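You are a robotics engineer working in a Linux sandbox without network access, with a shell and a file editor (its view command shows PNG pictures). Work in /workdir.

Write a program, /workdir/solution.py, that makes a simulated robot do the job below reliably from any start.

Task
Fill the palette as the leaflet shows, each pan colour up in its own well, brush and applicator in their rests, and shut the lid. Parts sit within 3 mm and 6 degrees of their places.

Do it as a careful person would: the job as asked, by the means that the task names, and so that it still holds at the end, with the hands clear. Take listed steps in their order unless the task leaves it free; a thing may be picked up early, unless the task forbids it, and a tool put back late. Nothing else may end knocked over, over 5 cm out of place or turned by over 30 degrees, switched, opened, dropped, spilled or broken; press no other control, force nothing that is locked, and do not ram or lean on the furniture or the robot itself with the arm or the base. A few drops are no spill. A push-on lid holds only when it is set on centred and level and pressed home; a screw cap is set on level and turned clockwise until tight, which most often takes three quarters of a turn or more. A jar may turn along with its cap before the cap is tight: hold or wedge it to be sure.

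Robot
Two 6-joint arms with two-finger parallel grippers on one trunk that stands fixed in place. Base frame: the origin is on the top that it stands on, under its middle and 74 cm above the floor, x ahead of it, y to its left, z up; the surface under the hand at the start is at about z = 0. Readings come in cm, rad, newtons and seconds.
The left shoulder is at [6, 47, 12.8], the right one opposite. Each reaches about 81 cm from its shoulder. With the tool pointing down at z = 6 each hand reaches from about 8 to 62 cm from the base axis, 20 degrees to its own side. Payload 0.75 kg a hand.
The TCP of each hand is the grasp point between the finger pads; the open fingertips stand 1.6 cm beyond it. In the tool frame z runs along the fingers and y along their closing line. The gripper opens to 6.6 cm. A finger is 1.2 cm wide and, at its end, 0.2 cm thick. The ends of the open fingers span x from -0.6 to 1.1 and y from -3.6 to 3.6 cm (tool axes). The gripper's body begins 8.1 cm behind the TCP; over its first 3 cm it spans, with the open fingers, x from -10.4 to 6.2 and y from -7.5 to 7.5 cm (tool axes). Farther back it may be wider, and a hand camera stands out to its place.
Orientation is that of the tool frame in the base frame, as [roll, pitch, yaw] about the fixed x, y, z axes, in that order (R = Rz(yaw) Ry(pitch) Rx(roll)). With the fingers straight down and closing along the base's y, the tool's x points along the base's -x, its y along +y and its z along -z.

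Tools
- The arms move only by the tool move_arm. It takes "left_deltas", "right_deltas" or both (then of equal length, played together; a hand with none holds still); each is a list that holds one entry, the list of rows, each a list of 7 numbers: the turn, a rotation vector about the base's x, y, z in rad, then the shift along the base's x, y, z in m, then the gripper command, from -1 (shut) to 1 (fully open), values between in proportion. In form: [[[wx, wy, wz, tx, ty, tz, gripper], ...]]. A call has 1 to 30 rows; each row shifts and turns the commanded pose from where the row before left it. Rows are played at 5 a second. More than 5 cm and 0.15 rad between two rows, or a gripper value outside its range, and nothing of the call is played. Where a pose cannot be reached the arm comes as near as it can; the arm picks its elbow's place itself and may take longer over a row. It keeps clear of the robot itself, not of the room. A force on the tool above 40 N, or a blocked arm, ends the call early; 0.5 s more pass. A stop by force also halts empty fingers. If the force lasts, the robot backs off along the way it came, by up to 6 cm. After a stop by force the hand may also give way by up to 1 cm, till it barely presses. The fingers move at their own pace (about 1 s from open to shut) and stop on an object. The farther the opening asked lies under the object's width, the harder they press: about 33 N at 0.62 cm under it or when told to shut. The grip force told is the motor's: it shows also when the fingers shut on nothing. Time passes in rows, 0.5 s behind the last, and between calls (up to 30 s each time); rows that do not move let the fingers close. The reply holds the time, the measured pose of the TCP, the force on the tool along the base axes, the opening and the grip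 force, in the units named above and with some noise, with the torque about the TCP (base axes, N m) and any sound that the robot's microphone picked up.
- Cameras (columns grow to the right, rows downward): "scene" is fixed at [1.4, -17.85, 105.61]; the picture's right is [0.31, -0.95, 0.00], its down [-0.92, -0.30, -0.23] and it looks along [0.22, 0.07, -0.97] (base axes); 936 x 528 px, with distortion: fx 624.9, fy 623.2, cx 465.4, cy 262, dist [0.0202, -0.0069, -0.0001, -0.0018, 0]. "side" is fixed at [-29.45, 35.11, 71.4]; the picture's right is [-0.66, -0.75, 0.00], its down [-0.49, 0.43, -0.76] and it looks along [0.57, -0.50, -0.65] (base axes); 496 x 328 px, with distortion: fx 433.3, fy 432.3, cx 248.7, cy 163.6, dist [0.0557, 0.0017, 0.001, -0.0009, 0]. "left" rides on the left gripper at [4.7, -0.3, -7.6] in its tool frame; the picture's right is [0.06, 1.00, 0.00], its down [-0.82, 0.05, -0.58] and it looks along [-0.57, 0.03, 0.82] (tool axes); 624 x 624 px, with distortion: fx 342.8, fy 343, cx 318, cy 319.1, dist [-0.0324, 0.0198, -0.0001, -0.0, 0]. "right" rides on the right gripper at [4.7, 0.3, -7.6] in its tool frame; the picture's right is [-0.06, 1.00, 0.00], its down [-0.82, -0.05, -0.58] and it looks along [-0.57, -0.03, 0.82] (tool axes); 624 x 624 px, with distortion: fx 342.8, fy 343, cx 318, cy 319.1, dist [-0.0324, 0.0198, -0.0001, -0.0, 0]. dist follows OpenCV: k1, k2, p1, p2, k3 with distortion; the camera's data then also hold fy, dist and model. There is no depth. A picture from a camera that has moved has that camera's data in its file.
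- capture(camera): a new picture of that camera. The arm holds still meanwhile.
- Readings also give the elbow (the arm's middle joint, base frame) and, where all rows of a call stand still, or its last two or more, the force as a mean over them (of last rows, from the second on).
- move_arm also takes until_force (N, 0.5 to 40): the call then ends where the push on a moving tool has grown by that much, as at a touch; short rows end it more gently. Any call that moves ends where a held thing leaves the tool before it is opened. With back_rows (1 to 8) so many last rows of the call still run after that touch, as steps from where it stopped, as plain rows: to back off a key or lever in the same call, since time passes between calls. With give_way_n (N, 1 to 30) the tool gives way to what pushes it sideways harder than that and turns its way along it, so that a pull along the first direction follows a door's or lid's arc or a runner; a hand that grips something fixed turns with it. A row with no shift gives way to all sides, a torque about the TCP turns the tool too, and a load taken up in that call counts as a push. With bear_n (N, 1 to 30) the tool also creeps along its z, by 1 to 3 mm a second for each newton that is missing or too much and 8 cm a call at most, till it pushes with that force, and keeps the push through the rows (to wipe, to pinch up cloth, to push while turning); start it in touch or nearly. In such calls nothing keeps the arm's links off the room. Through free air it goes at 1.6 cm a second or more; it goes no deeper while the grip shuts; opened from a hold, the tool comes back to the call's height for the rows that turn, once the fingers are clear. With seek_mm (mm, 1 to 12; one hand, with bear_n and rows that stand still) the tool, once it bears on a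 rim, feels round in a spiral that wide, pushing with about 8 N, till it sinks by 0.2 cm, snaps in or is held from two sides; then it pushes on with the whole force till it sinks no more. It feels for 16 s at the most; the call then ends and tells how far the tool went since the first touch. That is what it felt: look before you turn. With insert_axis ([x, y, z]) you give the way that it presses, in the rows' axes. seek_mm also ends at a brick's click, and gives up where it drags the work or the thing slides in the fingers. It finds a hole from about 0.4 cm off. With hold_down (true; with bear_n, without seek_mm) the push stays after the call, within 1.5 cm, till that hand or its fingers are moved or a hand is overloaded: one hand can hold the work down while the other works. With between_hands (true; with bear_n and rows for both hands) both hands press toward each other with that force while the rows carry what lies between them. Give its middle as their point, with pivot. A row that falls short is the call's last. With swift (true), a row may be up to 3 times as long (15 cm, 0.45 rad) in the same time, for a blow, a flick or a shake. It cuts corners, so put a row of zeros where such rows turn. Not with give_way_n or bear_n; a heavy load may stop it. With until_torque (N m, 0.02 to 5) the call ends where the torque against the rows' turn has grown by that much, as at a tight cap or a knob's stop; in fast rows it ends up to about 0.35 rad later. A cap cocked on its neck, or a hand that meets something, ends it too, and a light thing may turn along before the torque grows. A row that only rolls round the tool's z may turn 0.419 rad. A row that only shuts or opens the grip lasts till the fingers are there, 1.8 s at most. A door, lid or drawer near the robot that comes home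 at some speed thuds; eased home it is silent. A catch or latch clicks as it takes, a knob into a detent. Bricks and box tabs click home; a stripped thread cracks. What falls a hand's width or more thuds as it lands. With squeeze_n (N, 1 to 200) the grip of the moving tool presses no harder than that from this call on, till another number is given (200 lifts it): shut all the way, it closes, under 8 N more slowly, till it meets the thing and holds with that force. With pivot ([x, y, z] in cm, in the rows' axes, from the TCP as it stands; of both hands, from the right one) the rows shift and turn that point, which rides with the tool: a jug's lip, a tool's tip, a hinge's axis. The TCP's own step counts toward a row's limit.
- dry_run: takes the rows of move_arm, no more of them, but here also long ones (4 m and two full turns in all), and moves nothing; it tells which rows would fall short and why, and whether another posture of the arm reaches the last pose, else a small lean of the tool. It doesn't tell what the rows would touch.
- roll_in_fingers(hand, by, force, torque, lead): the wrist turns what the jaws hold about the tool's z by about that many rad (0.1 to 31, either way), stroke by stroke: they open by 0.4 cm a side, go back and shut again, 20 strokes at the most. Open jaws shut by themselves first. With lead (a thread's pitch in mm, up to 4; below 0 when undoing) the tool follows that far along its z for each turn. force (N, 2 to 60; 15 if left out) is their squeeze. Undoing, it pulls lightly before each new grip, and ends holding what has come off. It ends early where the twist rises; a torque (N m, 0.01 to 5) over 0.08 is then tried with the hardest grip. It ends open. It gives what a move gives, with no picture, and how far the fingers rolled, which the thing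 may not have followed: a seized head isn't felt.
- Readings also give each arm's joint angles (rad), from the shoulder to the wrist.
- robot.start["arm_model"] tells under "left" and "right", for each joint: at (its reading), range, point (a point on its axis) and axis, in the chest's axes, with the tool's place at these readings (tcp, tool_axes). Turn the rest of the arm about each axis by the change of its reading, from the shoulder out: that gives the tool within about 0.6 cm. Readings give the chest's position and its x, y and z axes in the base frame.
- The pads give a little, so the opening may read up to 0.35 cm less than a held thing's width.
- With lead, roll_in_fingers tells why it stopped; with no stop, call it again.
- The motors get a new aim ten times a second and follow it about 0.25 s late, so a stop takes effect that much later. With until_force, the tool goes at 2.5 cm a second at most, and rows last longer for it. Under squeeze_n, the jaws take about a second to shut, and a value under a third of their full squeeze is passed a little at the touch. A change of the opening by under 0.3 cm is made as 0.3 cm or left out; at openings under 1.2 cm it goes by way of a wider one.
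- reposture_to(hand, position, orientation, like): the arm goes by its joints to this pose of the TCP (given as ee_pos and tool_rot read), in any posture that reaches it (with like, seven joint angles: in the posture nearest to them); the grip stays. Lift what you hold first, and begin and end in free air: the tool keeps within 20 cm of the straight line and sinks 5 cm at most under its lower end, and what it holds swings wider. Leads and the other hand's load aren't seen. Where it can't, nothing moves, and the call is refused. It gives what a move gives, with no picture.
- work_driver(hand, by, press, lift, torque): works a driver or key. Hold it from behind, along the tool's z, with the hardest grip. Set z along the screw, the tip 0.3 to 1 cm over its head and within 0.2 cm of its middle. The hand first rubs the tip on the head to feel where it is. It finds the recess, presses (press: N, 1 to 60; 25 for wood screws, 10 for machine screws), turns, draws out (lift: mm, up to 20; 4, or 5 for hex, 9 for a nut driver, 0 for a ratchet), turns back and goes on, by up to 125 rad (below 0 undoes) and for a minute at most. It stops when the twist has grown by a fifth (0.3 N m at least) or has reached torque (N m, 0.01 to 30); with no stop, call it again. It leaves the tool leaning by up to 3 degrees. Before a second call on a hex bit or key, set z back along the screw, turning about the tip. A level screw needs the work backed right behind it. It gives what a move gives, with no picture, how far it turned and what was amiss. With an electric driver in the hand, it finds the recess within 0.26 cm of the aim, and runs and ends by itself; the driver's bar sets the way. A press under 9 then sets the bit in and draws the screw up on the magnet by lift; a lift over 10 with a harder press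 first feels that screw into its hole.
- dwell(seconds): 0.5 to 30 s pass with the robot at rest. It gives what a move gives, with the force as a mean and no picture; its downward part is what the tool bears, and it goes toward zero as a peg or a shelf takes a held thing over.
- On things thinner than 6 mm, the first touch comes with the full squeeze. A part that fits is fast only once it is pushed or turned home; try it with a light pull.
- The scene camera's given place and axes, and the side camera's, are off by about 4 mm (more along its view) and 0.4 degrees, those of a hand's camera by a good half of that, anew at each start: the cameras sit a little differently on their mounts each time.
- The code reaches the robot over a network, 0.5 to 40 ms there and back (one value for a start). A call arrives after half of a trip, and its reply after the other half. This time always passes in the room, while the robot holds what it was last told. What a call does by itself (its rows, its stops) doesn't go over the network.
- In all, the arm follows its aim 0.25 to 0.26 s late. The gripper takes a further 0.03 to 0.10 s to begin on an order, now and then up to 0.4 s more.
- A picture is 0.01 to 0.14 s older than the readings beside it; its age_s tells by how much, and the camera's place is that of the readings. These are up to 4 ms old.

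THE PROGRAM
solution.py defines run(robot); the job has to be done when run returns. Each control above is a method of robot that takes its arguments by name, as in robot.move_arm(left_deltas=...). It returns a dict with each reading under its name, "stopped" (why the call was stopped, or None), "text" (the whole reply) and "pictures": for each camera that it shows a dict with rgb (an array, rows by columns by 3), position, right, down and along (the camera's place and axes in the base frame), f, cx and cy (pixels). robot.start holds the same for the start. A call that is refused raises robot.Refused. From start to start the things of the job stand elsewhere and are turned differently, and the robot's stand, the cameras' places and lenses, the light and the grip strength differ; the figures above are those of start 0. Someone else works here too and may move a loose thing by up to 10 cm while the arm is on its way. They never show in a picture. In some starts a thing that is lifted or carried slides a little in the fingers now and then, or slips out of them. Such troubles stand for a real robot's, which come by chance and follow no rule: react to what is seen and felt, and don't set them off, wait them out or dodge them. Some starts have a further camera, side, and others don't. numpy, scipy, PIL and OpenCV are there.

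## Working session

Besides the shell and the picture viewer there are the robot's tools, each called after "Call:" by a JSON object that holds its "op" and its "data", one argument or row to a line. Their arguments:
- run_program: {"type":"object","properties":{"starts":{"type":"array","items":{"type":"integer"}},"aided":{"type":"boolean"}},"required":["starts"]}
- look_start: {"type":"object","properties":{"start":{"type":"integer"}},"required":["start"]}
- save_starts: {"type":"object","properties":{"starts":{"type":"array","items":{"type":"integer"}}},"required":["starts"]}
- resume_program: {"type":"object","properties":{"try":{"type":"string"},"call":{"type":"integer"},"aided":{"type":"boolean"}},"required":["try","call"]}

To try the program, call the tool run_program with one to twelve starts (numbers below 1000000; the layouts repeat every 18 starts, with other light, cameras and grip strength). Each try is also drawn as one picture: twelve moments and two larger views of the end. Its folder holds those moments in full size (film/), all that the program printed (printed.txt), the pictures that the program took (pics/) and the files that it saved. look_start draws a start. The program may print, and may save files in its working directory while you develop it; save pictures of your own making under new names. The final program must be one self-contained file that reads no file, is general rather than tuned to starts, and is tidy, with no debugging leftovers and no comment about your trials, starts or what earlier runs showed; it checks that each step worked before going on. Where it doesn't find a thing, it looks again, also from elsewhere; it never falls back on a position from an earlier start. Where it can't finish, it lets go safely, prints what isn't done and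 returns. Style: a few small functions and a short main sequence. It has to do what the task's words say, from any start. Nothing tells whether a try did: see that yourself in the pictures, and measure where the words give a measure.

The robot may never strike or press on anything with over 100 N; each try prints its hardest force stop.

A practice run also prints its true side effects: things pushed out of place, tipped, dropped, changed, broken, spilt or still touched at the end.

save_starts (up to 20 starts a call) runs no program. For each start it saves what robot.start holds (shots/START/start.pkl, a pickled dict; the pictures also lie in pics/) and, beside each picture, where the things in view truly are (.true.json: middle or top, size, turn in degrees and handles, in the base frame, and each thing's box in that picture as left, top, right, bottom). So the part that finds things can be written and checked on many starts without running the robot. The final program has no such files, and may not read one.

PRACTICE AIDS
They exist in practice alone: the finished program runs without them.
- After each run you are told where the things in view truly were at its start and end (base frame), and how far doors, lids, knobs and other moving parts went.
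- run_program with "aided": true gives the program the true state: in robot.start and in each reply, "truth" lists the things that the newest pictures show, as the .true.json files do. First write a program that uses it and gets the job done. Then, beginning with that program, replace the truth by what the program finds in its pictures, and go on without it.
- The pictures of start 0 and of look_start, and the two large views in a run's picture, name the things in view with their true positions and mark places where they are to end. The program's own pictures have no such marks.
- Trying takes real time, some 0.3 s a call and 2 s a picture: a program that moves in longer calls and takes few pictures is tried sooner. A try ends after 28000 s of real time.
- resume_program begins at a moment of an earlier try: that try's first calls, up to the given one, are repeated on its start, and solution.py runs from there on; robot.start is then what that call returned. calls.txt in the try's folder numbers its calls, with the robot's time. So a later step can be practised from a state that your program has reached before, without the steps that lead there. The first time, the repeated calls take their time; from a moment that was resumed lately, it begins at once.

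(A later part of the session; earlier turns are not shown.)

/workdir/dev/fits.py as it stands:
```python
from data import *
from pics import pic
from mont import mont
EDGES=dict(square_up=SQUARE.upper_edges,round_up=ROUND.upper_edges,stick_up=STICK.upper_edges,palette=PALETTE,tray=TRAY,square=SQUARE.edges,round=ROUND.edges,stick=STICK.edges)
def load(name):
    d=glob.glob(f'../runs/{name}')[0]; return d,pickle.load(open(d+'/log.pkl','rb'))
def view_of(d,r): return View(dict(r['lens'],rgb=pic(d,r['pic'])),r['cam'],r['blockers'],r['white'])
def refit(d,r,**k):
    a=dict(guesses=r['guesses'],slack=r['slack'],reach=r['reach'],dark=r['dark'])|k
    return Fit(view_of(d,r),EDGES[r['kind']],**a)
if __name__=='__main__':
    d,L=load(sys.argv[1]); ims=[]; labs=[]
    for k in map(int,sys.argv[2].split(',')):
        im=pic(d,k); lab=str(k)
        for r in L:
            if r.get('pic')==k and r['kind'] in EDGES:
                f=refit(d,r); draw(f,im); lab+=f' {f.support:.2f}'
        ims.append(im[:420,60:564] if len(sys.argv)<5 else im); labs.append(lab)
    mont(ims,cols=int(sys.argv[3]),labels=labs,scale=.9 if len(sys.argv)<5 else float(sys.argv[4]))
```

```bash
cd /workdir; cat src/a_geom.py src/b_arm.py src/b_shapes.py
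```

```text
"""Fills the make-up palette as its leaflet shows and shuts the lid.

Lengths are in cm, angles in rad, poses are 4 x 4 matrices in the robot's base frame.
"""
from contextlib import contextmanager, suppress
from copy import copy

import cv2
import numpy as np
from numpy.linalg import inv, norm
from scipy.optimize import least_squares, linear_sum_assignment
from scipy.spatial.transform import Rotation

X, Y, Z = range(3)
DEG = np.pi / 180


class Setback(Exception):
    """A step did not work as planned; the robot looks again and tries anew."""


# ---------------------------------------------------------------- geometry

def shift(x, y, z):
    offset = np.stack(np.broadcast_arrays(x, y, z), -1)
    pose = np.tile(np.eye(4), offset.shape[:-1] + (1, 1))
    pose[..., :3, 3] = offset
    return pose


def turn(axis, angle):
    pose = np.tile(np.eye(4), np.shape(angle) + (1, 1))
    i, j = (axis + 1) % 3, (axis + 2) % 3
    pose[..., i, i] = pose[..., j, j] = np.cos(angle)
    pose[..., j, i] = np.sin(angle)
    pose[..., i, j] = -np.sin(angle)
    return pose


def pose_of(step):
    """The pose that a step (x, y, z, rotation vector) leads to."""
    pose = shift(*step[:3])
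    pose[:3, :3] = cv2.Rodrigues(np.array(step[3:], float))[0]
    return pose


def step_of(pose):
    return np.concatenate([pose[..., :3, 3], Rotation.from_matrix(pose[..., :3, :3]).as_rotvec()], -1)


def apply(pose, points):
    return points @ np.swapaxes(pose[..., :3, :3], -1, -2) + pose[..., None, :3, 3]


def unit(vectors):
    return vectors / (norm(vectors, axis=-1, keepdims=True) + 1e-9)


def yaw_of(pose):
    return np.arctan2(pose[1, 0], pose[0, 0])


def flattened(pose):
    return shift(*pose[:2, 3], 0) @ turn(Z, yaw_of(pose))


def lie_of(pose):
    """The quarter turn by which a pan stands on its side; none for a part that lies."""
    return turn(Y, np.round(-pose[2, 0]) * np.pi / 2)


def stands(pose):
    return abs(pose[2, 0]) > 0.5


def grid(*axes):
    return np.stack(np.meshgrid(*axes, indexing='ij'), -1).reshape(-1, len(axes))


def corners_of(pose, half):
    return apply(pose, grid(*[(-1, 1)] * 3) * half)


# ---------------------------------------------------------------- arms

UPPER_ARM, FOREARM, HAND, FULL_GAP = 30.58, 30.0, 19.98, 6.6
LOWEST = np.array([-2.2, -1.2, 0.33, -2.0, 0.3, -2.9])
HIGHEST = np.array([2.2, 1.38, 2.6, 2.0, 2.1, 2.9])
RAISE, FOLD = np.array([0, -1, 0, 0, 1, 0]), np.array([0, -0.5, 1, 0, -0.5, 0])
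DOWN = turn(Y, np.pi)
ASIDE = dict(left=shift(28, 50, 28) @ DOWN, right=shift(24, -64, 28) @ turn(Z, -0.7) @ DOWN)


class Arm:
    """One arm, steered by its true joint angles: the readings plus calibrated offsets."""

    def __init__(self, robot, side):
        self.robot, self.side = robot, side
        self.base = shift(6, 47 if side == 'left' else -47, 12.8)
        self.offset, self.shortfall = np.zeros(6), np.zeros(6)
        self.opening = FULL_GAP
        self.command = self.white = self.part = self.hold = None
        self.note(robot.start)
        self.mount = self.told_mount = inv(self.read) @ camera_pose(robot.start['pictures'][side])
        self.aside = self.joints(ASIDE[side])

    def links(self, q):
        """Frames of the upper arm, the forearm and the tool."""
        q = np.moveaxis(q, -1, 0)
        upper = self.base @ turn(Z, q[0]) @ turn(Y, q[1])
        fore = upper @ shift(0, 0, UPPER_ARM) @ turn(Y, q[2])
        wrist = fore @ shift(0, 0, FOREARM) @ turn(Z, q[3]) @ turn(Y, q[4]) @ turn(Z, q[5])
        return upper, fore, wrist @ shift(0, 0, HAND)

    def tool(self, q=None):
        return self.links(self.q if q is None else q)[2]

    def joints(self, tool):
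        x, y, z = np.moveaxis((inv(self.base) @ tool @ shift(0, 0, -HAND))[..., :3, 3], -1, 0)
        cosine = (x * x + y * y + z * z - UPPER_ARM ** 2 - FOREARM ** 2) / (2 * UPPER_ARM * FOREARM)
        bend = np.arccos(np.clip(cosine, -1, 1))
        waist = np.arctan2(y, x)
        lean = np.arctan2(np.hypot(x, y), z) - np.arctan2(FOREARM * np.sin(bend), UPPER_ARM + FOREARM * np.cos(bend))
        wrist = turn(Y, -lean - bend) @ turn(Z, -waist) @ tool
        return np.stack([waist, lean, bend, np.arctan2(wrist[..., 1, 2], wrist[..., 0, 2]),
                         np.arccos(np.clip(wrist[..., 2, 2], -1, 1)),
                         np.arctan2(wrist[..., 2, 1], -wrist[..., 2, 0])], -1)

    @property
    def q(self):
        return self.joints(self.read) + self.offset

    def note(self, reply):
        self.reply = reply
        self.read = shift(*reply[self.side + '_ee_pos'])
        self.read[:3, :3] = Rotation.from_euler('xyz', reply[self.side + '_tool_rot']).as_matrix()
        self.gap = reply[self.side + '_finger_gap']

    def aims(self, path):
        """The commands that hold the joints at the waypoints against the arm's weight."""
        upper, fore, hand = np.sin(np.cumsum(path[:, [1, 2, 4]], 1)).T
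        sag = np.outer(0.015 * upper, [0, 1, 0, 0, 0, 0]) + np.outer(0.0115 * fore + 0.004 * hand, [0, 1, 1, 0, 0, 0])
        return path - self.offset + self.shortfall - sag

    def leads(self, path, scale):
        """How far the command must lead each joint on each leg of a path to overcome its friction."""
        friction = np.array([5.2, 9, 9.5, 2.5, 2.8, 5]) + np.sin(path[1:, 1:2]) * [0, 7, 0, 0, 0, 0]
        return np.tanh(np.diff(path, axis=0) / scale) * friction / 1000

    def play(self, rows, **options):
        """Plays rows of (shift, rotation vector); a call that ends early leaves the command unknown."""
        rows = [[*row[3:], *(row[:3] / 100), 2 * self.opening / FULL_GAP - 1] for row in np.array(rows, float)]
        for first in range(0, len(rows), 30):
            self.note(self.robot.move_arm(**{self.side + '_deltas': [rows[first:first + 30]]}, **options))
            if self.reply['stopped'] or 'out of reach' in self.reply['text']:
                self.command = None
                raise Setback(f"the {self.side} arm stopped: {self.reply['stopped'] or 'out of reach'}")

    def grip(self, opening, **options):
        self.opening = min(opening, FULL_GAP)
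        self.play(np.zeros((1, 6)), **options)

    def holds(self, part):
        return self.opening == 0 and abs(self.gap - part.shape.width + 0.1) < 0.35

    def regain(self):
        """If the command is unknown, backs off into free air and makes it known again."""
        if self.command is not None:
            return
        if self.read[2, 3] < 15:
            with suppress(Setback):
                self.play([[0, 0, 0.5, 0, 0, 0]] * 3 + [[*-1.5 * self.read[:3, 2], 0, 0, 0]] * 3)
        q = self.joints(self.read)
        q = q + 0.03 * RAISE + max(0.5 - q[2], 0) * FOLD
        goal = self.tool(q)
        self.note(self.robot.reposture_to(hand=self.side, position=list(goal[:3, 3]),
                                          orientation=list(Rotation.from_matrix(goal[:3, :3]).as_euler('xyz')),
                                          like=self.reply[self.side + '_joint angles']))
        self.command = q

    def steer(self, commands, pace):
        """Leads the command through joint waypoints, easing in and out."""
        dense = densify(np.array([self.command, *commands]), 0.02)
        steps = steps_between(self.tool(dense))
        lengths = np.maximum(norm(steps[:, :3], axis=1) / 4.5, norm(steps[:, 3:], axis=1) / 0.135) / pace
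        length = np.r_[0, np.cumsum(lengths)]
        count = int(length[-1]) + (3 if length[-1] > 1 else 1)
        eased = np.cumsum(np.r_[0, [min(k + 1, count - k, 3) for k in range(count)]])
        marks = eased / eased[-1] * length[-1]
        self.play(steps_between(self.tool(np.stack([np.interp(marks, length, joint) for joint in dense.T], -1))))
        self.command = dense[-1]

    def follow(self, path, pace=1.0):
        """Moves through joint waypoints. Brisk moves are in free air, so what they fall short by is learnt."""
        path = np.array([self.q, *path])
        aims, leads = self.aims(path), self.leads(path, 0.004)
        self.steer(np.vstack(np.stack([aims[:-1] + leads, aims[1:] + leads], 1)), pace)
        if pace >= 0.4:
            self.shortfall += 0.15 * np.clip(path[-1] - self.q, -0.015, 0.015)

    def reach(self, tools, pace=0.4):
        """Moves slowly through tool poses that lie close together."""
        self.follow(self.joints(np.reshape(tools, (-1, 4, 4))), pace)

    def sink(self, height):
        """Goes on straight down to a height just below, by what the readings show to be left of the way."""
        goal = shift(0, 0, height - self.tool()[2, 3]) @ self.tool()
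        self.steer([self.command + self.joints(goal) - self.q], 0.15)

    def trace(self, tools):
        """Moves to the first of the tool poses, then through the others at one for each row."""
        path = np.array([self.q, *self.joints(tools)])
        commands = self.aims(path[1:]) + self.leads(path, 0.002)
        self.steer(commands[:1], 0.2)
        self.play(steps_between(self.tool(commands)))
        self.command = commands[-1]

    def look(self):
        picture = self.robot.capture(camera=self.side)['pictures'][self.side]
        self.read = camera_pose(picture) @ inv(self.told_mount)
        fingers = [apply(self.tool(), finger(self.gap, side, 8.3, 0.13).reshape(-1, 3)) for side in (-1, 1)]
        return View(picture, self.tool() @ self.mount, fingers, self.white)


def steps_between(poses):
    spins = Rotation.from_matrix(poses[1:, :3, :3] @ np.swapaxes(poses[:-1, :3, :3], 1, 2)).as_rotvec()
    return np.hstack([np.diff(poses[:, :3, 3], axis=0), spins])


def densify(path, step):
    legs = [np.linspace(a, b, 2 + int(np.abs(b - a).max() / step))[1:] for a, b in zip(path, path[1:])]
    return np.vstack([path[:1], *legs])


def camera_pose(picture):
    pose = shift(*picture['position'])
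    axes = np.array([picture['right'], picture['down'], picture['along']]).T
    pose[:3, :3] = Rotation.from_matrix(axes).as_matrix()
    return pose


# ---------------------------------------------------------------- shapes

def edges_of(rings, creases=(), upright=True, spacing=0.35):
    """Points along the edges of a solid that is given as a stack of anticlockwise polygons.

    Each comes with its edge's direction and the normals of the two faces that meet there.
    An edge shows where one of these faces the camera; a crease shows also where both do.
    """
    rings = np.array(rings, float)
    around, along = np.roll(rings, -1, 1) - rings, np.diff(rings, axis=0)
    faces = np.cross(around[1:] + around[:-1], along)
    lid = np.cross(around[:1], np.roll(around[:1], -1, 1))
    last = lid if along.sum(0)[0] @ lid[0, 0] > 1e-6 else -lid
    crease = np.isin(np.arange(len(rings)), creases)[:, None, None] + 0 * rings
    edges = np.stack([rings, around, np.vstack([-lid, faces]), np.vstack([faces, last]), crease], -2)
    if upright:
        edges = np.vstack([edges, np.stack([rings[:-1], along, np.roll(faces, 1, 1), faces, 0 * along], -2)])
    edges = edges.reshape(-1, 5, 3)
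    counts = np.ceil(norm(edges[:, 1], axis=1) / spacing).astype(int)
    edges = np.repeat(edges, counts, 0)
    edges[:, 0] += edges[:, 1] * np.concatenate([(np.arange(n) + 1.5) / (n + 2) for n in counts])[:, None]
    edges[:, 1:4] = unit(edges[:, 1:4])
    return edges


def stack(outline, profile, centre=(0, 0)):
    """Rings of a solid whose outline is scaled to each (height, size) of the profile."""
    return np.array([np.c_[centre + outline * size, np.full(len(outline), z)] for z, size in profile])


BLOCK = np.array([[1, -1], [1, 1], [-1, 1], [-1, -1]])
CIRCLE = np.array([[np.cos(angle), np.sin(angle)] for angle in np.arange(28) * np.pi / 14]) * 1.003


class Shape:
    """A kind of part. Its origin is its middle; the fingers close along its y.

    turns is its symmetry, seat its height over the floor where it belongs, tip_depth how far the fingertips
    reach below its middle, and twist how far from square they may close on it. Walls round it leave
    the edges above rim in sight.
    """

    def __init__(self, rings, creases, half, turns, seat, rim, tip_depth=-0.2, twist=0.0):
        self.edges, self.half = edges_of(rings, creases), np.array(half)
        self.upper_edges, self.top_edges = (self.edges[self.edges[:, 0, 2] > z] for z in (rim, half[2] - 0.02))
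        self.seat, self.tip_depth, self.width = seat, tip_depth, 2 * half[1]
        self.turns = turn(Z, np.arange(turns) * 2 * np.pi / turns)
        flips, yaws, twists = grid([0, np.pi], np.arange(turns) * 2 * np.pi / turns, np.unique([-twist, 0, twist])).T
        self.starts, self.start_costs = turn(X, flips) @ turn(Z, yaws + twists), 5 * flips + 8 * np.abs(twists)


STICK_PROFILE = [(-5.5, 0.3), (-4.4, 0.38), (-3.6, 0.455), (3.6, 0.455), (4.4, 0.38), (5.5, 0.3)]
SQUARE = Shape(stack(BLOCK, [(-0.685, 1.485), (0.685, 1.485)]), [1], (1.5, 1.5, 0.7), 4, 0.7, 0.2, twist=15 * DEG)
ROUND = Shape(stack(CIRCLE, [(-0.685, 1.89), (0.685, 1.89)]), [1], (1.9, 1.9, 0.7), 24, 0.7, 0.2)
STICK = Shape(stack(CIRCLE[::2], STICK_PROFILE)[..., [2, 0, 1]], [1, 2, 3, 4], (5.6, 0.45, 0.45), 2, 1.05, -1, 0.2)

FLOOR, WALL, PALETTE_HALF = 0.9, 0.56, np.array([15.2, 7.4, 1.3])
TRAY_FLOOR, TRAY_HALF = 0.4, np.array([13, 10.5, 0.8])
SQUARE_WELLS = [(4.6 * column - 12, y) for y in (4.4, -0.35) for column in range(5)]
ROUND_WELLS = [(11.7, 4.55), (11.7, -0.7)]
RESTS = [(-7.05, -5.03), (6.95, -5.03)]
HINGE, LID_LENGTH, LID_DEPTH, LID_OPEN = shift(0, 7.58, 1.6), 15.1, 2.0, 119 * DEG


def palette_edges():
    def well(outline, centre, outer, inner, height):
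        return stack(outline, [(FLOOR, outer), (FLOOR + height, outer), (FLOOR + height, inner), (FLOOR, inner)], centre)

    def post(centre, half, height):
        return stack(BLOCK * half, [(FLOOR, 1), (FLOOR + height, 1)], centre)
    wells = [well(BLOCK, centre, 1.857, 1.556, WALL) for centre in SQUARE_WELLS]
    wells += [well(CIRCLE, centre, 2.31, 1.955, 0.51) for centre in ROUND_WELLS]
    posts = [post((x + dx, y), (0.15, 0.7), 1.27) for x, y in RESTS for dx in (-5.9, 5.9)]
    posts += [post((x + dx, y + dy), (0.3, 0.145), 1.19) for x, y in RESTS for dx, dy in BLOCK * (2.8, 0.655)]
    return np.vstack([edges_of(rings, upright=False) for rings in wells] + [edges_of(rings) for rings in posts])


PALETTE = palette_edges()
TRAY = edges_of(stack(BLOCK * TRAY_HALF[:2], [(0.4, 1), (0.55, 1)]), spacing=0.7)
TIP, TIP_X = 1.6, 0.36


def finger(gap, side, length, spread=0.0):
    """Rings of the wedge at a finger's end, in the tool frame."""
    rings = []
    for back in (length, 0):
        half_x, thickness = 0.507 + (0.189 + spread) * back, 0.19 + 0.39 * back
        centre = TIP_X + 0.021 * back, side * (gap + thickness) / 2
        rings.append(stack(BLOCK * (half_x, thickness / 2), [(TIP - back, 1)], centre)[0])
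    return np.array(rings)
```

```bash
cd /workdir; cat src/c_view.py src/d_fit.py src/e_find.py src/f_leaf.py
```

```text
# ---------------------------------------------------------------- pictures

MAP_CORNER, MAP_SIZE, MAP_SCALE = np.array([0, -70]), (62, 112), 5
CHANNELS = np.array([[1 / 3, 1, 0.5], [1 / 3, -1, 0.5], [1 / 3, 0, -1]], np.float32)


class View:
    """A picture, the pose it was taken from, and the solids (clouds of corners) that hide parts of it."""

    def __init__(self, picture, pose, blockers=(), white=None):
        self.picture, self.pose, self.blockers, self.white = picture, pose, list(blockers), white
        self.rgb = picture['rgb'].astype(np.float32)
        self.smooth = cv2.GaussianBlur(self.rgb @ CHANNELS, (0, 0), 0.7)

    def behind(self, blockers):
        """The same view with more things in the way."""
        view = copy(self)
        view.blockers = [*self.blockers, *blockers]
        return view

    def project(self, points):
        lens = self.picture
        x, y, depth = np.moveaxis(apply(inv(self.pose), points), -1, 0)
        x, y = x / np.maximum(depth, 0.5), y / np.maximum(depth, 0.5)
        k1, k2, p1, p2 = lens['dist'][:4]
        r2 = np.minimum(x * x + y * y, 2.5)
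        radial = 1 + k1 * r2 + k2 * r2 * r2 + 2 * (p1 * y + p2 * x)
        return np.stack([lens['f'] * (x * radial + p2 * r2) + lens['cx'],
                         lens['fy'] * (y * radial + p1 * r2) + lens['cy']], -1)

    def slopes(self, border):
        """Relative change of each channel along the columns and the rows, with an empty border."""
        soft = cv2.GaussianBlur(self.smooth, (0, 0), 0.8)
        slopes = np.stack(np.gradient(soft, axis=(1, 0)), -1) / (soft[..., :1, None] + 15)
        return np.pad(slopes, [(border, border)] * 2 + [(0, 0)] * 2)

    def open_sight(self):
        """1 where the picture shows what lies behind the blockers, else 0."""
        mask = np.zeros(self.rgb.shape[:2], np.uint8)
        mask[2:-2, 2:-2] = 1
        for corners in self.blockers:
            cv2.fillConvexPoly(mask, cv2.convexHull(self.project(corners).round().astype(np.int32)), 0)
        return mask

    def from_above(self, height):
        """The picture redrawn as a map of the table at that height (rows along x), and where it holds."""
        pixels = self.project(map_points(height))
        blurred = cv2.GaussianBlur(self.rgb, (0, 0), 0.1 * self.picture['f'] / self.pose[2, 3] / MAP_SCALE + 0.3)
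        return sample(blurred, pixels), sample(self.open_sight(), pixels) > 0


def map_points(height):
    x, y = (np.arange(size * MAP_SCALE) / MAP_SCALE + corner for size, corner in zip(MAP_SIZE, MAP_CORNER))
    return grid(x, y, [height]).reshape(len(x), len(y), 3)


def sample(image, pixels):
    return cv2.remap(image, pixels.astype(np.float32), None, cv2.INTER_LINEAR)


def seen_edges(view, edges, pose, mask):
    """The edge points that the view shows: in the solid's frame, as pixels, their outward normals,
    and which of them lie on the outline."""
    to_eye = (inv(pose) @ view.pose)[:3, 3] - edges[:, 0]
    facing = np.einsum('ijk,ik->ji', edges[:, 2:4], to_eye) / norm(to_eye, axis=1)
    outline = facing[0] * facing[1] < 0
    keep = outline | ((facing.min(0) > 0.3) & (edges[:, 4, 0] > 0))
    points, along, face, other_face, _ = np.moveaxis(edges[keep], 1, 0)
    pixels, ahead, outside = view.project(apply(pose, np.array([
        points, points + 0.01 * along, points + 0.01 * (face + other_face)])))
    normals = unit((ahead - pixels) @ [[0, 1], [-1, 0]])
    normals *= np.where(((outside - pixels) * normals).sum(1) > 0, 1, -1)[:, None]
    shown = sample(mask, pixels[None] + normals * np.array([-1, 3])[:, None, None]).all(0) if len(points) else []
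    return points[shown], pixels[shown], normals[shown], outline[keep][shown]


def contrast(change, dark):
    """Strength of a change of colour; round a dark solid only a step up in brightness counts."""
    return change[..., 0] if dark else norm(change, axis=-1)


def best_shift(slopes, pixels, normals, reach, dark):
    """The score and the shift, up to reach pixels, that lays most edge points on edges of the picture."""
    votes, thin = 0, len(pixels) // 200 + 1
    for (u, v), normal in zip(pixels[::thin].round().astype(int), normals[::thin].astype(np.float32)):
        patch = slopes[v:v + 2 * reach + 1, u:u + 2 * reach + 1]
        across, along = (contrast(patch @ way, dark) for way in (normal, normal[::-1] * np.float32([1, -1])))
        votes = votes + np.tanh(30 * np.maximum(across - np.abs(along), 0)) * thin
    _, top, _, where = cv2.minMaxLoc(cv2.GaussianBlur(votes, (0, 0), 1))
    return top - 0.35 * len(pixels), np.array(where) - reach


def nearest_edges(view, pixels, normals, radius, dark):
    """The strongest edge within the radius along each normal, and whether there is one."""
    steps = np.arange(-radius - 1, radius + 1.1, 0.5)
    profile = sample(view.smooth, pixels[:, None] + steps[:, None] * normals[:, None])
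    strength = contrast(profile[:, 2:] - profile[:, :-2], dark) / (profile[..., :1].mean(1) + 15)
    before, peak, after = strength[:, :-2], strength[:, 1:-1], strength[:, 2:]
    offsets = steps[2:-2] + 0.25 * (before - after) / np.minimum(before - 2 * peak + after, -1e-9)
    merit = np.where((peak > 0.018) & (peak >= np.maximum(before, after)), peak * (1 - 0.4 * (steps[2:-2] / radius) ** 2), 0)
    best = np.arange(len(pixels)), merit.argmax(1)
    return pixels + np.clip(offsets[best], -radius, radius)[:, None] * normals, merit[best] > 0


def sharpness(view, edges, poses):
    """How clearly a view shows these edges at each of the poses."""
    pixels, ahead = (view.project(apply(poses, edges[:, 0] + step * edges[:, 1])) for step in (0, 0.01))
    slopes = np.stack([sample(slope, pixels) for slope in np.moveaxis(view.slopes(0), -1, 0)], -1)
    across, along = (norm(slopes @ unit(way)[..., None], axis=(-2, -1))
                     for way in ((ahead - pixels) @ [[0, 1], [-1, 0]], ahead - pixels))
    return np.tanh(8 * np.maximum(across - along, 0)).mean(-1)


def softened(residuals, scale):
    return residuals / np.sqrt(1 + (residuals / scale) ** 2)


class Fit:
    """A solid's pose, fitted to the edges in a view.

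    slack is how far the pose may be from the best of the guesses (x, y, z, turns about them, in the solid's
    frame), reach how many pixels it may be off. support is the share of its visible outline that was found.
    """

    def __init__(self, view, edges, guesses, slack, reach, dark=False):
        mask, slopes = view.open_sight(), view.slopes(reach)
        self.support = self.count = 0
        tries = [(guess, *seen_edges(view, edges, guess, mask)[:3]) for guess in np.reshape(guesses, (-1, 4, 4))]
        tries = [(*best_shift(slopes, *t[2:], reach, dark), *t) for t in tries if len(t[1]) >= 10]
        if not tries:
            return
        _, moved, guess, points, pixels, normals = max(tries, key=lambda t: t[0])
        found, sharp, step = pixels + moved, np.ones(len(points)), np.zeros(6)

        def misfit(step):
            return sharp * ((view.project(apply(guess @ pose_of(step * slack), points)) - found) * normals).sum(1)
        for scale, radius in ((50, 5), (2, 3), (1.5, 2.5), (1.2, 2.5), (1, None)):
            step = least_squares(lambda s: np.r_[softened(misfit(s), scale), s], step, method='lm', xtol=1e-4, ftol=1e-4).x
            self.pose = guess @ pose_of(step * slack)
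            if radius:
                points, pixels, normals, outline = seen_edges(view, edges, self.pose, mask)
                if outline.sum() < 10:
                    return
                found, sharp = nearest_edges(view, pixels, normals, radius, dark)
        self.points, self.hits = points, sharp & (np.abs(misfit(step)) < 1.5)
        self.count, self.support = self.hits.sum(), self.hits[outline].mean()


# ---------------------------------------------------------------- finding things

def tones(rgb, white):
    """Log brightness, red against green, and yellow against blue."""
    return np.log(rgb / white + 0.08).astype(np.float32) @ CHANNELS


def white_of(view, palette):
    """The colour that the palette's white floor has for this camera, where it is not overexposed."""
    picture, valid = view.from_above(1)
    pixels = picture[valid & (map_distance(palette, PALETTE_HALF) < -0.6)]
    pixels = pixels[pixels.max(1) <= max(240, np.percentile(pixels.max(1), 50))]
    low, high = np.percentile(pixels.min(1), [75, 95])
    return pixels[(pixels.min(1) >= low) & (pixels.min(1) <= high)].mean(0)


def unlikeness(tone, wanted):
    """The squared distance of a tone from the wanted one, which may lie in shadow."""
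    change = tone - np.float32(wanted)
    spread = 0.055 + 0.22 * np.hypot(*wanted[1:])
    light = change[..., 0] / np.where(change[..., 0] < 0, 0.6, 0.35)
    return light ** 2 + (change[..., 1] ** 2 + change[..., 2] ** 2) / spread ** 2


def beyond(points, half):
    """Signed distance of points from a centred box."""
    excess = np.abs(points) - half
    return norm(np.maximum(excess, 0), axis=-1) + np.minimum(excess.max(-1), 0)


def best_match(scores, distance, size, band, yaws, allowed):
    """Where on a map of scores a figure, given by its signed distance, stands out most from the band round it."""
    span = np.arange(-int(size * MAP_SCALE), int(size * MAP_SCALE) + 1) / MAP_SCALE
    best = (-1, None)
    for yaw in yaws:
        away = distance(grid(span, span) @ turn(Z, yaw)[:2, :2]).reshape(len(span), -1)
        inside, around = away < 0, (away > band[0]) & (away < band[1])
        response = cv2.filter2D(scores, -1, inside / inside.sum() - around / around.sum(), borderType=cv2.BORDER_CONSTANT)
        _, top, _, (column, row) = cv2.minMaxLoc(response, allowed.astype(np.uint8))
        if top > best[0] and row >= 0:
            best = top, shift(*(MAP_CORNER + np.array([row, column]) / MAP_SCALE), 0) @ turn(Z, yaw)
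    return best


def matches(scores, distance, size, band, yaws, allowed):
    """The clearest few matches of a figure that lie apart, and how clear each is."""
    for _ in range(4):
        score, spot = best_match(scores, distance, size, band, np.array(yaws) * DEG, allowed)
        if score < 0.15:
            return
        yield spot, score
        allowed = allowed & (map_distance(spot, (size - 2.5, 1.5)) > 1)


def spot_palette(view):
    """The palette's rough pose, from the pattern of its dark wells."""
    def from_walls(points):
        squares = np.abs(points[:, None] - SQUARE_WELLS).max(-1).min(1) - 1.7
        rounds = norm(points[:, None] - ROUND_WELLS, axis=-1).min(1) - 2.13
        nearest = np.minimum(squares, rounds)
        return np.where(nearest < -0.25, 9, nearest - 0.25)
    picture, valid = view.from_above(FLOOR + 0.3)
    light = np.log(picture.mean(-1) + 15)
    dark = np.clip(cv2.morphologyEx(light, cv2.MORPH_BLACKHAT, np.ones((7, 7))), 0, 0.4) * valid
    return best_match(dark, from_walls, 16, (0.1, 0.4), np.arange(0, 360, 2.5) * DEG, valid)


def spot_trays(pale, allowed):
    """The poses of the two trays, from the pale rims that a map shows."""
    def from_rim(points):
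        away = beyond(points, TRAY_HALF[:2])
        return np.where(away < -2.5, 9, away)
    trays = []
    for _ in range(2):
        trays.append(best_match(pale, from_rim, 19, (0, 1.5), np.arange(0, 180, 2) * DEG, allowed)[1])
        allowed = allowed & (map_distance(trays[-1], TRAY_HALF) > 8)
    return trays


def map_distance(pose, half):
    """How far each point of the map lies outside the footprint of a level box."""
    return beyond(apply(inv(pose), map_points(0))[..., :2], half[:2])


def disc(width):
    return cv2.getStructuringElement(cv2.MORPH_ELLIPSE, (width * MAP_SCALE + 1,) * 2)


def map_table(view, palette, solids):
    """The trays, and for each point of the map the room to the nearest clutter. The solids are no clutter."""
    picture, valid = view.from_above(1)
    tone = tones(picture, view.white)
    table = np.median(tone[map_distance(palette @ shift(0, -10, 0), (15, 1.5)) < 0], 0)
    change = tone - table
    pale = np.clip(1 - norm(tone[..., 1:], axis=-1) / norm(table[1:]), 0, 0.5) + np.clip(2 * change[..., 0], 0, 0.5)
    known = valid & ~view.behind(solids).from_above(1)[1]
    trays = spot_trays(np.where(valid & ~known, pale, 0.4).astype(np.float32), map_distance(palette, PALETTE_HALF) > 8)
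    for tray in trays:
        known |= map_distance(tray, TRAY_HALF) < 1.5
    bare = valid & (norm(change[..., 1:], axis=-1) < 0.09) & (np.abs(change[..., 0] + 0.15) < 0.45)
    free = cv2.morphologyEx(cv2.medianBlur((bare | known).astype(np.uint8), 9), cv2.MORPH_CLOSE, disc(6))
    return trays, cv2.distanceTransform(free, cv2.DIST_L2, 5) / MAP_SCALE


TONES = dict(cream=(0.08, 0.0, 0.12), gold=(-0.35, 0.2, 0.86), brown=(-0.75, 0.31, 0.35), green=(-0.64, -0.5, 0.27),
             blue=(-0.56, -0.36, -0.76), black=(-1.1, -0.01, -0.04), purple=(-0.44, 0.37, -0.48),
             red=(-0.76, 1.05, 0.45), teal=(-0.53, -0.88, -0.48), grey=(-0.3, -0.03, -0.06),
             pink=(-0.13, 0.42, 0.01), orange=(-0.38, 0.54, 0.79), brush=(-0.6, 0.33, -0.48), applicator=(-0.5, 0.24, 0.9))
BARE = (0.1, 0, 0)
SHAPES = dict.fromkeys(TONES, SQUARE) | dict(pink=ROUND, orange=ROUND, brush=STICK, applicator=STICK)


def lit_tones(rgb, white, floor):
    """Tones for the light on the floor round them.

    Strong light washes pale things out, so they are judged against a white floor; what glares beyond it is cream.
    """
    def dull(tone, limit):
        return norm(tone[..., 1:], axis=-1, keepdims=True) < limit
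    lit, against = tones(rgb, white * np.maximum((floor / white).max(-1, keepdims=True), 0.6)), tones(rgb, floor + 1)
    ground = tones(np.minimum(floor, white), white)
    pale = (against[..., :1] > 0) & dull(against, 0.2) & dull(ground, np.where(ground[..., :1] > -0.1, 0.12, 0.07))
    return np.where((lit[..., :1] > 0.16) & dull(lit, 0.12), np.float32(TONES['cream']), np.where(pale, against, lit))


def shows_colour(view, pose, part, doubt):
    """Whether a solid's top is in sight and has the part's colour rather than another, given some benefit of the doubt."""
    pose, half = pose @ inv(lie_of(pose)), np.abs(lie_of(pose)[:3, :3]) @ part.shape.half
    top = view.project(apply(pose, grid(*[np.linspace(-0.6, 0.6, 7)] * 2, [0.9]) * half))[None]
    floor = view.project(apply(pose, np.c_[np.sign(CIRCLE) * np.minimum(1, 1.5 * np.abs(CIRCLE)) * (half[:2] + 0.8),
                                           np.full(len(CIRCLE), -half[2])]))[None]
    shown = sample(view.open_sight(), top) > 0
    if shown.mean() < 0.6:
        return False
    tone = np.median(lit_tones(sample(view.rgb, top)[shown], view.white, np.percentile(sample(view.rgb, floor)[0], 75, 0)), 0)
    rivals = [BARE] * int(tone[0] > -0.06) + [TONES[name] for name in TONES if SHAPES[name] is part.shape or name == 'grey']
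    return unlikeness(tone, TONES[part.name]) <= min(unlikeness(tone, rival) for rival in rivals) + doubt


def shows_plate(view, pose, part):
    """Whether a pan shows its underside: a colourless plate within a rim of the pan's colour."""
    rings = part.shape.top_edges[:, None, 0] * [(size, size, 1) for size in (0.6, *np.arange(0.88, 1.13, 0.04))]
    tone = tones(sample(view.rgb, view.project(apply(pose, rings))), view.white)
    unlike = unlikeness(tone, TONES[part.name])
    return np.median(unlike[:, 1:].min(1)) < 0.3 * np.median(unlike[:, 0]) - 0.1 and norm(np.median(tone[:, 0, 1:], 0)) < 0.25


def fit_near(view, edges, guesses, slack, reach):
    """Edges fitted within reach (cm) of the guesses."""
    distance = norm(np.reshape(guesses, (-1, 4, 4))[0, :3, 3] - view.pose[:3, 3])
    return Fit(view, edges, guesses, slack, int(reach * view.picture['f'] / distance) + 2)


def fit_lying(view, part, guesses, reach):
    """A part fitted near the guesses: square on its floor or, if it is askew, at any slant; then it is set level."""
    guesses, edges, slack = np.reshape(guesses, (-1, 1, 4, 4)), part.shape.edges, [[1, 1, 0.12], [0.01, 0.01, 0.15]]
    lie = lie_of(guesses[0, 0])
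    if part.askew:
        guesses = guesses @ inv(lie) @ [np.eye(4), *turn(X, [-0.3, 0.3]), *turn(Y, [-0.3, 0.3])] @ lie
        edges, slack = edges if stands(lie) else part.shape.upper_edges, [[1, 1, 0.05 if part.shape is STICK else 0.3], [0.1, 0.1, 0.15]]
    fit = fit_near(view, edges, guesses, np.ravel(slack @ np.abs(lie[:3, :3])), reach + 0.4 * part.askew)
    if fit.count and part.askew:
        fit.pose = shift(0, 0, fit.pose[2, 3]) @ flattened(fit.pose @ inv(lie)) @ lie
    return fit


def spots_of(view, part, allowed):
    """Places on the map where a view shows the part's colour and outline, and how clearly; the likeliest first."""
    picture, valid = view.from_above(2 * part.shape.half[2] + TRAY_FLOOR)
    floor = np.where(valid[..., None], cv2.morphologyEx(picture * valid[..., None], cv2.MORPH_CLOSE, disc(5)), 255)
    tone = np.where(valid[..., None], lit_tones(picture, view.white, cv2.morphologyEx(floor, cv2.MORPH_OPEN, disc(4))), BARE)
    scores = np.exp(-0.5 * unlikeness(tone, TONES[part.name])).astype(np.float32)
    if part.shape is STICK:
        return matches(scores, lambda p: beyond(p, (3.5, 0.35)), 5.5, (0.4, 1.2), range(0, 180, 6), allowed & valid)
    return matches(scores, lambda p: norm(p, axis=1) - part.shape.half[0] + 0.1, 4, (1.0, 1.7), [0], allowed & valid)


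def outlines_of(view, shape, allowed):
    """Places on the map where a view shows the outline of a pan round a plain middle of any colour."""
    def from_outline(points):
        away = (norm(points, axis=1) if shape is ROUND else np.abs(points).max(1)) - shape.half[0] + 0.1
        return np.where(away < 0.2, -away - 0.2, 9)
    picture, valid = view.from_above(2 * shape.half[2] + TRAY_FLOOR)
    change = norm(np.gradient(tones(picture, view.white), axis=(0, 1)), axis=(0, -1))
    scores = np.tanh(10 * change).astype(np.float32) * valid
    yaws = [0] if shape is ROUND else range(0, 90, 10)
    return [spot for spot, _ in matches(scores, from_outline, 4, (0.3, 3), yaws, allowed & valid)]


def lid_angle_in(view, palette):
    """The angle at which the lid's pink walls explain most of the picture beside the palette's own pink rim."""
    tone = tones(view.rgb, view.white)
    rim = [corners_of(palette @ shift(*middle * PALETTE_HALF), PALETTE_HALF * (1 - middle ** 2) + 0.6)
           for middle in np.array([[1, 0, 0], [-1, 0, 0], [0, 1, 0], [0, -1, 0]])]
    evidence = np.where((tone[..., 1] > 0.25) & (np.abs(tone[..., 2]) < 0.25), 1., -1.) * view.behind(rim).open_sight()
    depths = np.linspace(0.3, LID_DEPTH - 0.3, 6)
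    walls = np.vstack([grid(np.arange(-15, 15, 0.2), [-LID_LENGTH], depths), grid([-15.1, 15.1], np.arange(-15, 0, 0.2), depths)])
    angles = np.arange(0, 126) * DEG
    pixels = view.project(apply(palette @ HINGE @ turn(X, -angles), walls))
    return angles[sample(evidence, pixels).sum(1).argmax()]


LEAFLET_SCALE = 1.17


def patches_in(view):
    """The middles, in pixels, of the compact figures that stand out from lighter paper."""
    light = cv2.GaussianBlur(view.rgb.min(-1), (0, 0), 0.6)
    ink = light < 0.85 * cv2.morphologyEx(light, cv2.MORPH_CLOSE, np.ones((61, 61)))
    middles = []
    for contour in cv2.findContours(ink.astype(np.uint8), cv2.RETR_LIST, cv2.CHAIN_APPROX_SIMPLE)[0]:
        area, (middle, size, _) = cv2.contourArea(contour), cv2.minAreaRect(contour)
        if 200 < area < 4000 and area > 0.72 * np.prod(size) and min(size) > 0.5 * max(size):
            middles.append(middle)
    return np.reshape(middles, (-1, 2))


def leaning(pose):
    return shift(*pose[:3]) @ turn(Z, pose[3]) @ turn(X, pose[4])


def find_leaflet(view):
    """The pose of the leaflet's drawing, from patches that lie as the palette's wells do, or None."""
    patches, wells = patches_in(view), np.array(SQUARE_WELLS + ROUND_WELLS) * LEAFLET_SCALE
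    if len(patches) < 9:
        return None
    seen, drawn = patches @ [1, -1j], wells @ [1, 1j]
    rightward = np.cross(view.pose[:3, 2], [0, 0, 1]) @ view.pose[:3, :2] @ [1, -1j]
    best = np.inf, None
    for first, last in ((0, 4), (5, 9), (5, 11)):
        for start, end in grid(seen, seen):
            scale = (end - start) / (drawn[last] - drawn[first])
            if (scale / rightward).real > 3:
                misses = np.abs((seen[:, None] - start) / scale + drawn[first] - drawn)
                best = min(best, (np.minimum(misses.min(0), 2).sum(), misses.argmin(0)), key=lambda match: match[0])
    if best[1] is None:
        return None

    def errors(pose):
        return (view.project(apply(leaning(pose), np.c_[wells, np.zeros(len(wells))])) - patches[best[1]]).ravel()
    ray = np.r_[(patches[best[1]].mean(0) - view.rgb.shape[0] / 2) / view.picture['f'], 1] @ view.pose[:3, :3].T
    fit = least_squares(errors, [*(view.pose[:3, 3] + 45 * ray), np.arctan2(ray[1], ray[0]) - np.pi / 2, 1], loss='cauchy')
    return leaning(fit.x) if (norm(fit.fun.reshape(-1, 2), axis=1) < 2.5).sum() >= 9 else None


def read_leaflet(view, leaflet):
    """The place in the palette that the leaflet shows for each part, or None if a colour is in doubt."""
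    def colour_at(places, half):
        patch = np.array(places)[:, None] + grid(*[np.linspace(-1, 1, 9)] * 2) * half
        return np.median(sample(view.rgb, view.project(apply(leaflet, LEAFLET_SCALE * patch @ np.eye(2, 3)))), 1)
    paper, homes = colour_at([(-3, 2.03)], (10, 0.2)), {}
    for shape, places in ((SQUARE, SQUARE_WELLS), (ROUND, ROUND_WELLS), (STICK, RESTS)):
        names = [name for name in TONES if SHAPES[name] is shape]
        tone = tones(colour_at(places, 0.6 * shape.half[:2]), paper)
        mismatch = np.array([unlikeness(tone, TONES[name]) for name in names])
        rows, columns = linear_sum_assignment(mismatch)
        if mismatch[rows, columns].max() > 9:
            return None
        homes |= {names[row]: shift(*places[column], FLOOR + shape.seat) for row, column in zip(rows, columns)}
    return homes
```

```bash
cd /workdir; cat dev/lay18.py; cat dev/state.py; cat dev/pd; cat dev/build
```

```text
from data import *
import json
def truth18(i):
    log=[dict(truth=json.load(open(f))['things']) for f in glob.glob(f'../shots/{i}/pics/*.true.json')]
    S=surveys()
    if i+18 in S: log+=pickle.load(open(S[i+18],'rb'))[0]
    lay=layout(log)
    extra={5:[(31.4,-41,1.1,-177),(31.6,8,1.1,-87),(45.2,-32.1,.7,-99),(30.9,20.4,1.1,-87),(40.6,8.5,1.1,-87),(42.3,-41.5,1.1,-117),(36.3,-38.5,1.1,-27),(39.9,20.9,1.1,-87),(31.3,14.2,1.1,-87),(41.3,-51.5,1.1,-91)]}
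    if i in extra: lay.update({k:dict(centre=e[:3],yaw=e[3]) for k,e in zip(SQ,extra[i])})
    return lay
ORDER='cream gold brown green blue black purple red teal grey'.split()
HOMES={k:shift(*w,FLOOR+.7) for k,w in zip(ORDER+['pink','orange'],SQUARE_WELLS+ROUND_WELLS)}|{k:shift(*w,FLOOR+1.05) for k,w in zip(('brush','applicator'),RESTS)}
class Rb: start=pickle.load(open('../shots/0/start.pkl','rb'))
def bench18(i):
    lay=truth18(i); b=Bench(Rb); b.palette=tpose(lay['palette'])@shift(0,0,-1.2)
    for p in b.parts: p.pose=tpose(lay[p.name]); p.home=HOMES[p.name]
    b.cradles=[p.pose for p in b.parts[-2:]]
    b.trays=[c@shift(0,9.45,-1.4)@turn(Z,np.pi/2) for c in b.cradles]
    y=lay['brush']['centre'][1]+44.5
    b.leaflet=shift(56.8,-14.5+y,16.3)@turn(Z,-np.pi/2)@turn(X,62*DEG)
    P=map_points(0)[...,:2]-[0,y]
    b.room=np.maximum(0,np.minimum.reduce([norm(P-[55,18],axis=-1)-8,norm(P-[56,-48],axis=-1)-9.5,beyond(P-[32,42],(12,11)),beyond(P-[30,-72],(16,12)),beyond(P-[60,-14.5],(11,21))]))
    return b
if __name__=='__main__':
  import time, core
  for i in map(int,sys.argv[1:]):
    b=bench18(i); o=[f'{i}:']; t=time.time()
    def fake(bench,a): o.append(f'LID{np.degrees(a):.0f}'); bench.lid_angle=a
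    core.push_lid=fake
    for k in range(30):
        if all(p.seated for p in b.parts): break
        p,m=next_move(b)
        if not np.isfinite(m.cost): o.append('FAIL '+p.name); break
        o.append(f"{p.name[:3]}{m.arm.side[0].upper()}{np.degrees(np.arcsin(m.grasp[0,2])):.0f}"+(f"[{m.cost:.0f}]" if m.cost>4+3*(not m.home) else '')+('' if m.home else f">({m.goal[0,3]:.0f},{m.goal[1,3]:.0f})"))
        p.pose=b.palette@m.goal if m.home else m.goal; p.seated=m.home
    print(*o,f'{time.time()-t:.0f}s',flush=True)
from lay18 import *
from fits import *
import t20, core
def state(run,k):
    "a full bench as of picture k"
    d,L,bn,rs,T=t20.bench_of(run); b=Bench(Rb)
    b.palette=[r['palette'] for r in L if r.get('pic',1e9)<=k and 'palette' in r][-1]; b.leaflet,b.scene,b.trays,b.room=bn.leaflet,bn.scene,bn.trays,bn.room
    for p in b.parts: p.home=HOMES[p.name]; p.pose=b.palette@p.home; p.seated=True
    b.cradles=[tpose(T[n]) for n in ('brush','applicator') if n in T]
    return d,L,b,T
#!/bin/bash
cd /workdir/dev; OMP_NUM_THREADS=1 OPENBLAS_NUM_THREADS=1 PYTHONPATH=/workdir/dev:$PYTHONPATH python "$@"
#!/bin/bash
cd /workdir; cat src/[a-y]_*.py > solution.py; [ "$1" = final ] || cat src/z_debug.py >> solution.py
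python -c "import ast;ast.parse(open('solution.py').read())"; wc -l solution.py
```

```bash
cd /workdir; ls runs | tail -30; ls runs/030_start58* | head; ls runs/030_start58*/pics | tail -3; cat dev/data.py; cat src/z_debug.py | head -150
```

```text
026_start38
026_start45
026_start46
026_start47
027_start38
027_start43
027_start52
027_start53
027_start54
027_start55
027_start56
027_start57
028_start13
028_start16
028_start2
028_start3
028_start7
028_start8
029_start13
029_start2
029_start3
029_start7
030_start58
030_start59
030_start60
030_start61
030_start62
030_start63
030_start64
030_start65
calls.txt
film
film.png
log.pkl
note.txt
pics
printed.txt
solution.py
491_scene.png
492_scene.json
492_scene.png
import pickle, glob, sys, os, subprocess
import numpy as np
np.set_printoptions(precision=2, suppress=True, linewidth=220)
SQ='cream gold brown green blue black purple red teal grey'.split()
def build():
    src=''.join(open(f).read() for f in sorted(glob.glob('/workdir/src/[a-y]_*.py')))
    open(f'/tmp/core{os.getpid()}','w').write(src); os.replace(f'/tmp/core{os.getpid()}','/tmp/core.py'); sys.path.insert(0,'/tmp')
build()
from core import *
_F=Fit.__init__
def _f(self,view,*a,**k): _F(self,view,*a,**k); self.view=view; self.mask=view.open_sight()
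Fit.__init__=_f
def surveys():
    return {int(f.split('start')[1].split('/')[0]):f for f in sorted(glob.glob('/workdir/runs/00[6-9]_start*/log.pkl'))}
def layout(log):
    "named truth from any capture that lists all ten squares"
    out={}
    for r in log:
        tr=r['truth']; sq=[t for t in tr if t['name']=='square colour pan']; rd=[t for t in tr if t['name']=='round blusher pan']
        if len(sq)==10: out.update(zip(SQ,sq))
        if len(rd)==2: out.update(zip(('pink','orange'),rd))
        for t in tr:
            k={'lip brush':'brush','sponge applicator':'applicator','cream colour palette':'palette'}.get(t['name'],t['name'] if 'colour pan' not in t['name'] and 'blusher' not in t['name'] else None)
            if k: out[k]=t
    return out
def tpose(t): return shift(*t['centre'])@turn(Z,t['yaw']*DEG)
def hand_view(pic,gap,mount=None):
    cam=camera_pose(pic); tool=cam@inv(mount)
    return View(pic,cam,[apply(tool,finger(gap,s,8.3,.13).reshape(-1,3)) for s in (-1,1)])
def draw(f,im=None,col=(0,255,0),k=1):
    im=f.view.picture['rgb'].copy() if im is None else im
    if f.count:
        r=np.where(f.hits,0,9); uv=f.view.project(apply(f.pose,f.points))
        for p,e in zip(uv,r): cv2.circle(im,tuple(np.round((p*k+(k-1)/2)*8).astype(int)),6,col if abs(e)<1 else (255,0,0),-1,cv2.LINE_AA,3)
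    return im


# ================================================================ development only
import pickle, time, traceback
np.set_printoptions(precision=2, suppress=True, linewidth=200)
LOG, NOTE, STATE = [], open('note.txt', 'w'), dict(calls=0, truth=None, pic=-1)


def say(*a):
    print(f"p{STATE['pic']} {STATE.get('t', 0):5.0f}s", *a, file=NOTE, flush=True)


class Spy:
    def __init__(self, robot):
        self._r = robot

    def __getattr__(self, name):
        f = getattr(self._r, name)
        if name not in ('move_arm', 'capture', 'reposture_to', 'dwell'):
            return f

        def call(*a, **k):
            r = f(*a, **k)
            STATE['calls'] += 1
            if r.get('time_s', 0) > 1500 or STATE['calls'] > 1500:
                raise KeyboardInterrupt('time guard')
            STATE['t'] = r.get('time_s', STATE.get('t', 0))
            if name == 'capture':
                STATE['truth'] = r.get('truth')
                STATE['pic'] += 1
            if r.get('stopped') or r.get('heard'):
                say('   !!', name, r.get('stopped'), r.get('heard'))
            return r
        return call


def true_near(name, pose):
    best = None
    for t in STATE['truth'] or []:
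        if name in t['name'] and 'lid' not in t['name']:
            d = norm(np.array(t['centre']) - pose[:3, 3])
            if best is None or d < best[0]:
                best = d, t


def rel_truth(part, pose, bench):
    kind = {SQUARE: 'square', ROUND: 'round'}.get(part.shape, part.name)
    t, p = true_near(kind, pose), true_near('palette', bench.palette)
    if not t or not p or part.home is None:
        return f'mine {(inv(bench.palette @ part.home) @ pose)[:3, 3]}'
    P = shift(*p['centre'][:2], 0) @ turn(Z, p['yaw'] * DEG)
    true = (inv(P @ shift(0, .13, .1) @ part.home) @ shift(*t["centre"]))[:3, 3]
    mine = (inv(bench.palette @ part.home) @ pose)[:3, 3]
    return f"mine {mine} true {true} tilt {t['tilt']} yaw {(t['yaw'] - p['yaw'] + 45) % 90 - 45:.0f}"


def wrap(name, after):
    f = globals()[name]

    def g(*a, **k):
        try:
            r = f(*a, **k)
        except Setback as e:
            say('  ', name, 'SETBACK', e)
            raise
        after(r, *a, **k)
        return r
    globals()[name] = g


_Fit = Fit.__init__
def _fit(self, view, edges, guesses, slack, reach, dark=False):
    _Fit(self, view, edges, guesses, slack, reach, dark); self.view = view
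    kind = {id(PALETTE): 'palette', id(TRAY): 'tray', id(SQUARE.edges): 'square', id(ROUND.edges): 'round', id(STICK.edges): 'stick', id(SQUARE.upper_edges): 'square_up', id(ROUND.upper_edges): 'round_up', id(STICK.upper_edges): 'stick_up'}.get(id(edges), 'finger')
    LOG.append(dict(kind=kind, pic=STATE['pic'], lens={k: v for k, v in view.picture.items() if k != 'rgb'}, cam=view.pose, white=view.white,
                    guesses=guesses, slack=slack, reach=reach, dark=dark, blockers=view.blockers, truth=STATE['truth'],
                    pose=getattr(self, 'pose', None), support=self.support, count=self.count, part=STATE.get('part'), palette=STATE['bench'].palette))
    STATE['fit'] = self; STATE['fits'] = STATE.get('fits', [])[-25:] + [self]
Fit.__init__ = _fit

_follow = Arm.follow
def _fol(self, path, pace=1.0, **k):
    q0 = self.q
    _follow(self, path, pace, **k)
    LOG.append(dict(kind='move', side=self.side, q0=q0, path=np.array(path), q=self.q, command=self.command,
                    offset=self.offset, pace=pace, call=STATE['calls'], force=self.reply[self.side + '_wrist_force']))
    if STATE.get('goal') is not None:
        say('      stirred', (self.tool() - STATE.pop('goal'))[:3, 3], 'F', self.reply[self.side + '_wrist_force'])
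    elif pace < 0.19:
        say('      reach err', (self.tool() - self.tool(path[-1]))[:3, 3], 'F', self.reply[self.side + '_wrist_force'])
Arm.follow = _fol

_Move = Move.__init__
def _mv(self, bench, part):
    t = time.time(); _Move(self, bench, part); STATE['part'] = part.name
    say('MOVE', part.name, self.arm.side, part.faces, f'tilt {np.degrees(np.arcsin(self.grasp[0, 2])):.0f} cost {self.cost:.1f}', 'home' if self.home else (bench.palette @ self.goal)[:3, 3], f'{time.time() - t:.1f}s')
Move.__init__ = _mv

_Bench = Bench.__init__
def _b(self, robot):
    _Bench(self, robot); STATE['bench'] = self
Bench.__init__ = _b

def _sup():
    return f"sup {STATE['fit'].support:.2f}/{STATE['fit'].count}"

def _err(part):
    t = true_near({SQUARE: 'square', ROUND: 'round'}.get(part.shape, part.name), part.pose)
    return f"{part.pose[:3, 3] - t['centre']} tilt {t['tilt']}" if t else ''

wrap('survey', lambda r, b: say('survey palette', b.palette[:2, 3], round(yaw_of(b.palette) / DEG), 'lid', round(b.lid_angle / DEG)))
wrap('calibrate', lambda r, b: say('calibrated', [np.degrees(a.offset) for a in b.arms], b.palette[:2, 3], round(yaw_of(b.palette) / DEG, 1), (true_near('palette', b.palette) or {}).get('centre')))
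wrap('find_leaflet', lambda r, v: say('leaflet', r is not None and (r[:3, 3], np.degrees(np.arccos(r[2, 2])).round())))
wrap('find_parts', lambda r, b, v: say('found', [p.name + ('' if p.faces == 'up' else ':' + p.faces) for p in b.parts if p.pose is not None and not p.seated]))
wrap('sight_part', lambda r, a, p, reach: say('   sight', _sup(), _err(p)))
wrap('sight_load', lambda r, a, v: say('   load', _sup(), a.hold[:3, 3], f'pitch {np.degrees(np.arctan2(a.hold[2, 0], -a.hold[2, 2])):.1f} gap {a.gap}'))
def _pal(r, b, v, slack):
    held = [a for a in b.arms if a.part]
    old = b.palette; b.palette = r; STATE['fit'] = [f for f in STATE['fits'] if getattr(f, 'pose', None) is r][0]
    say('   palette', _sup(), step_of(inv(old) @ r) * [1, 1, 1, 57, 57, 57], *[rel_truth(a.part, a.tool() @ a.hold, b) for a in held])
    b.palette = old
wrap('fit_palette', _pal)
wrap('check_seat', lambda r, b, v, p, h: say('   SEAT', p.name, _sup(), p.seated, rel_truth(p, STATE['fit'].pose, b) if STATE['fit'].count else '', f'h {h:.2f}'))
wrap('check_places', lambda r, b, ps: say('filling ok' if len(ps) > 1 else 'fell home'))
_trace = Arm.trace
def _tr(self, tools):
    _trace(self, tools); say('      circled', (self.tool() - tools[-1])[:3, 3], 'F', self.reply[self.side + '_wrist_force'])
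    STATE['goal'] = tools[-1]
Arm.trace = _tr
_creep = Arm.sink
def _cr(self, tool):
    _creep(self, tool); say('      crept', self.tool()[2:3, 3] - tool, 'F', self.reply[self.side + '_wrist_force'], 'shortfall', self.shortfall * 1000)
Arm.sink = _cr
wrap('push_lid', lambda r, b, a: say('lid pushed', round(a / DEG), r))
for _n in ('pick', 'put', 'search', 'travel'):
    wrap(_n, lambda *a: None)

_run = run
def run(robot):
    t = time.time()
    try:
        _run(Spy(robot))
    except BaseException:
        say(traceback.format_exc()); print(traceback.format_exc()[-400:])
    finally:
        say('end', f'real {time.time() - t:.0f}s')
        pickle.dump(LOG, open('log.pkl', 'wb'))
```

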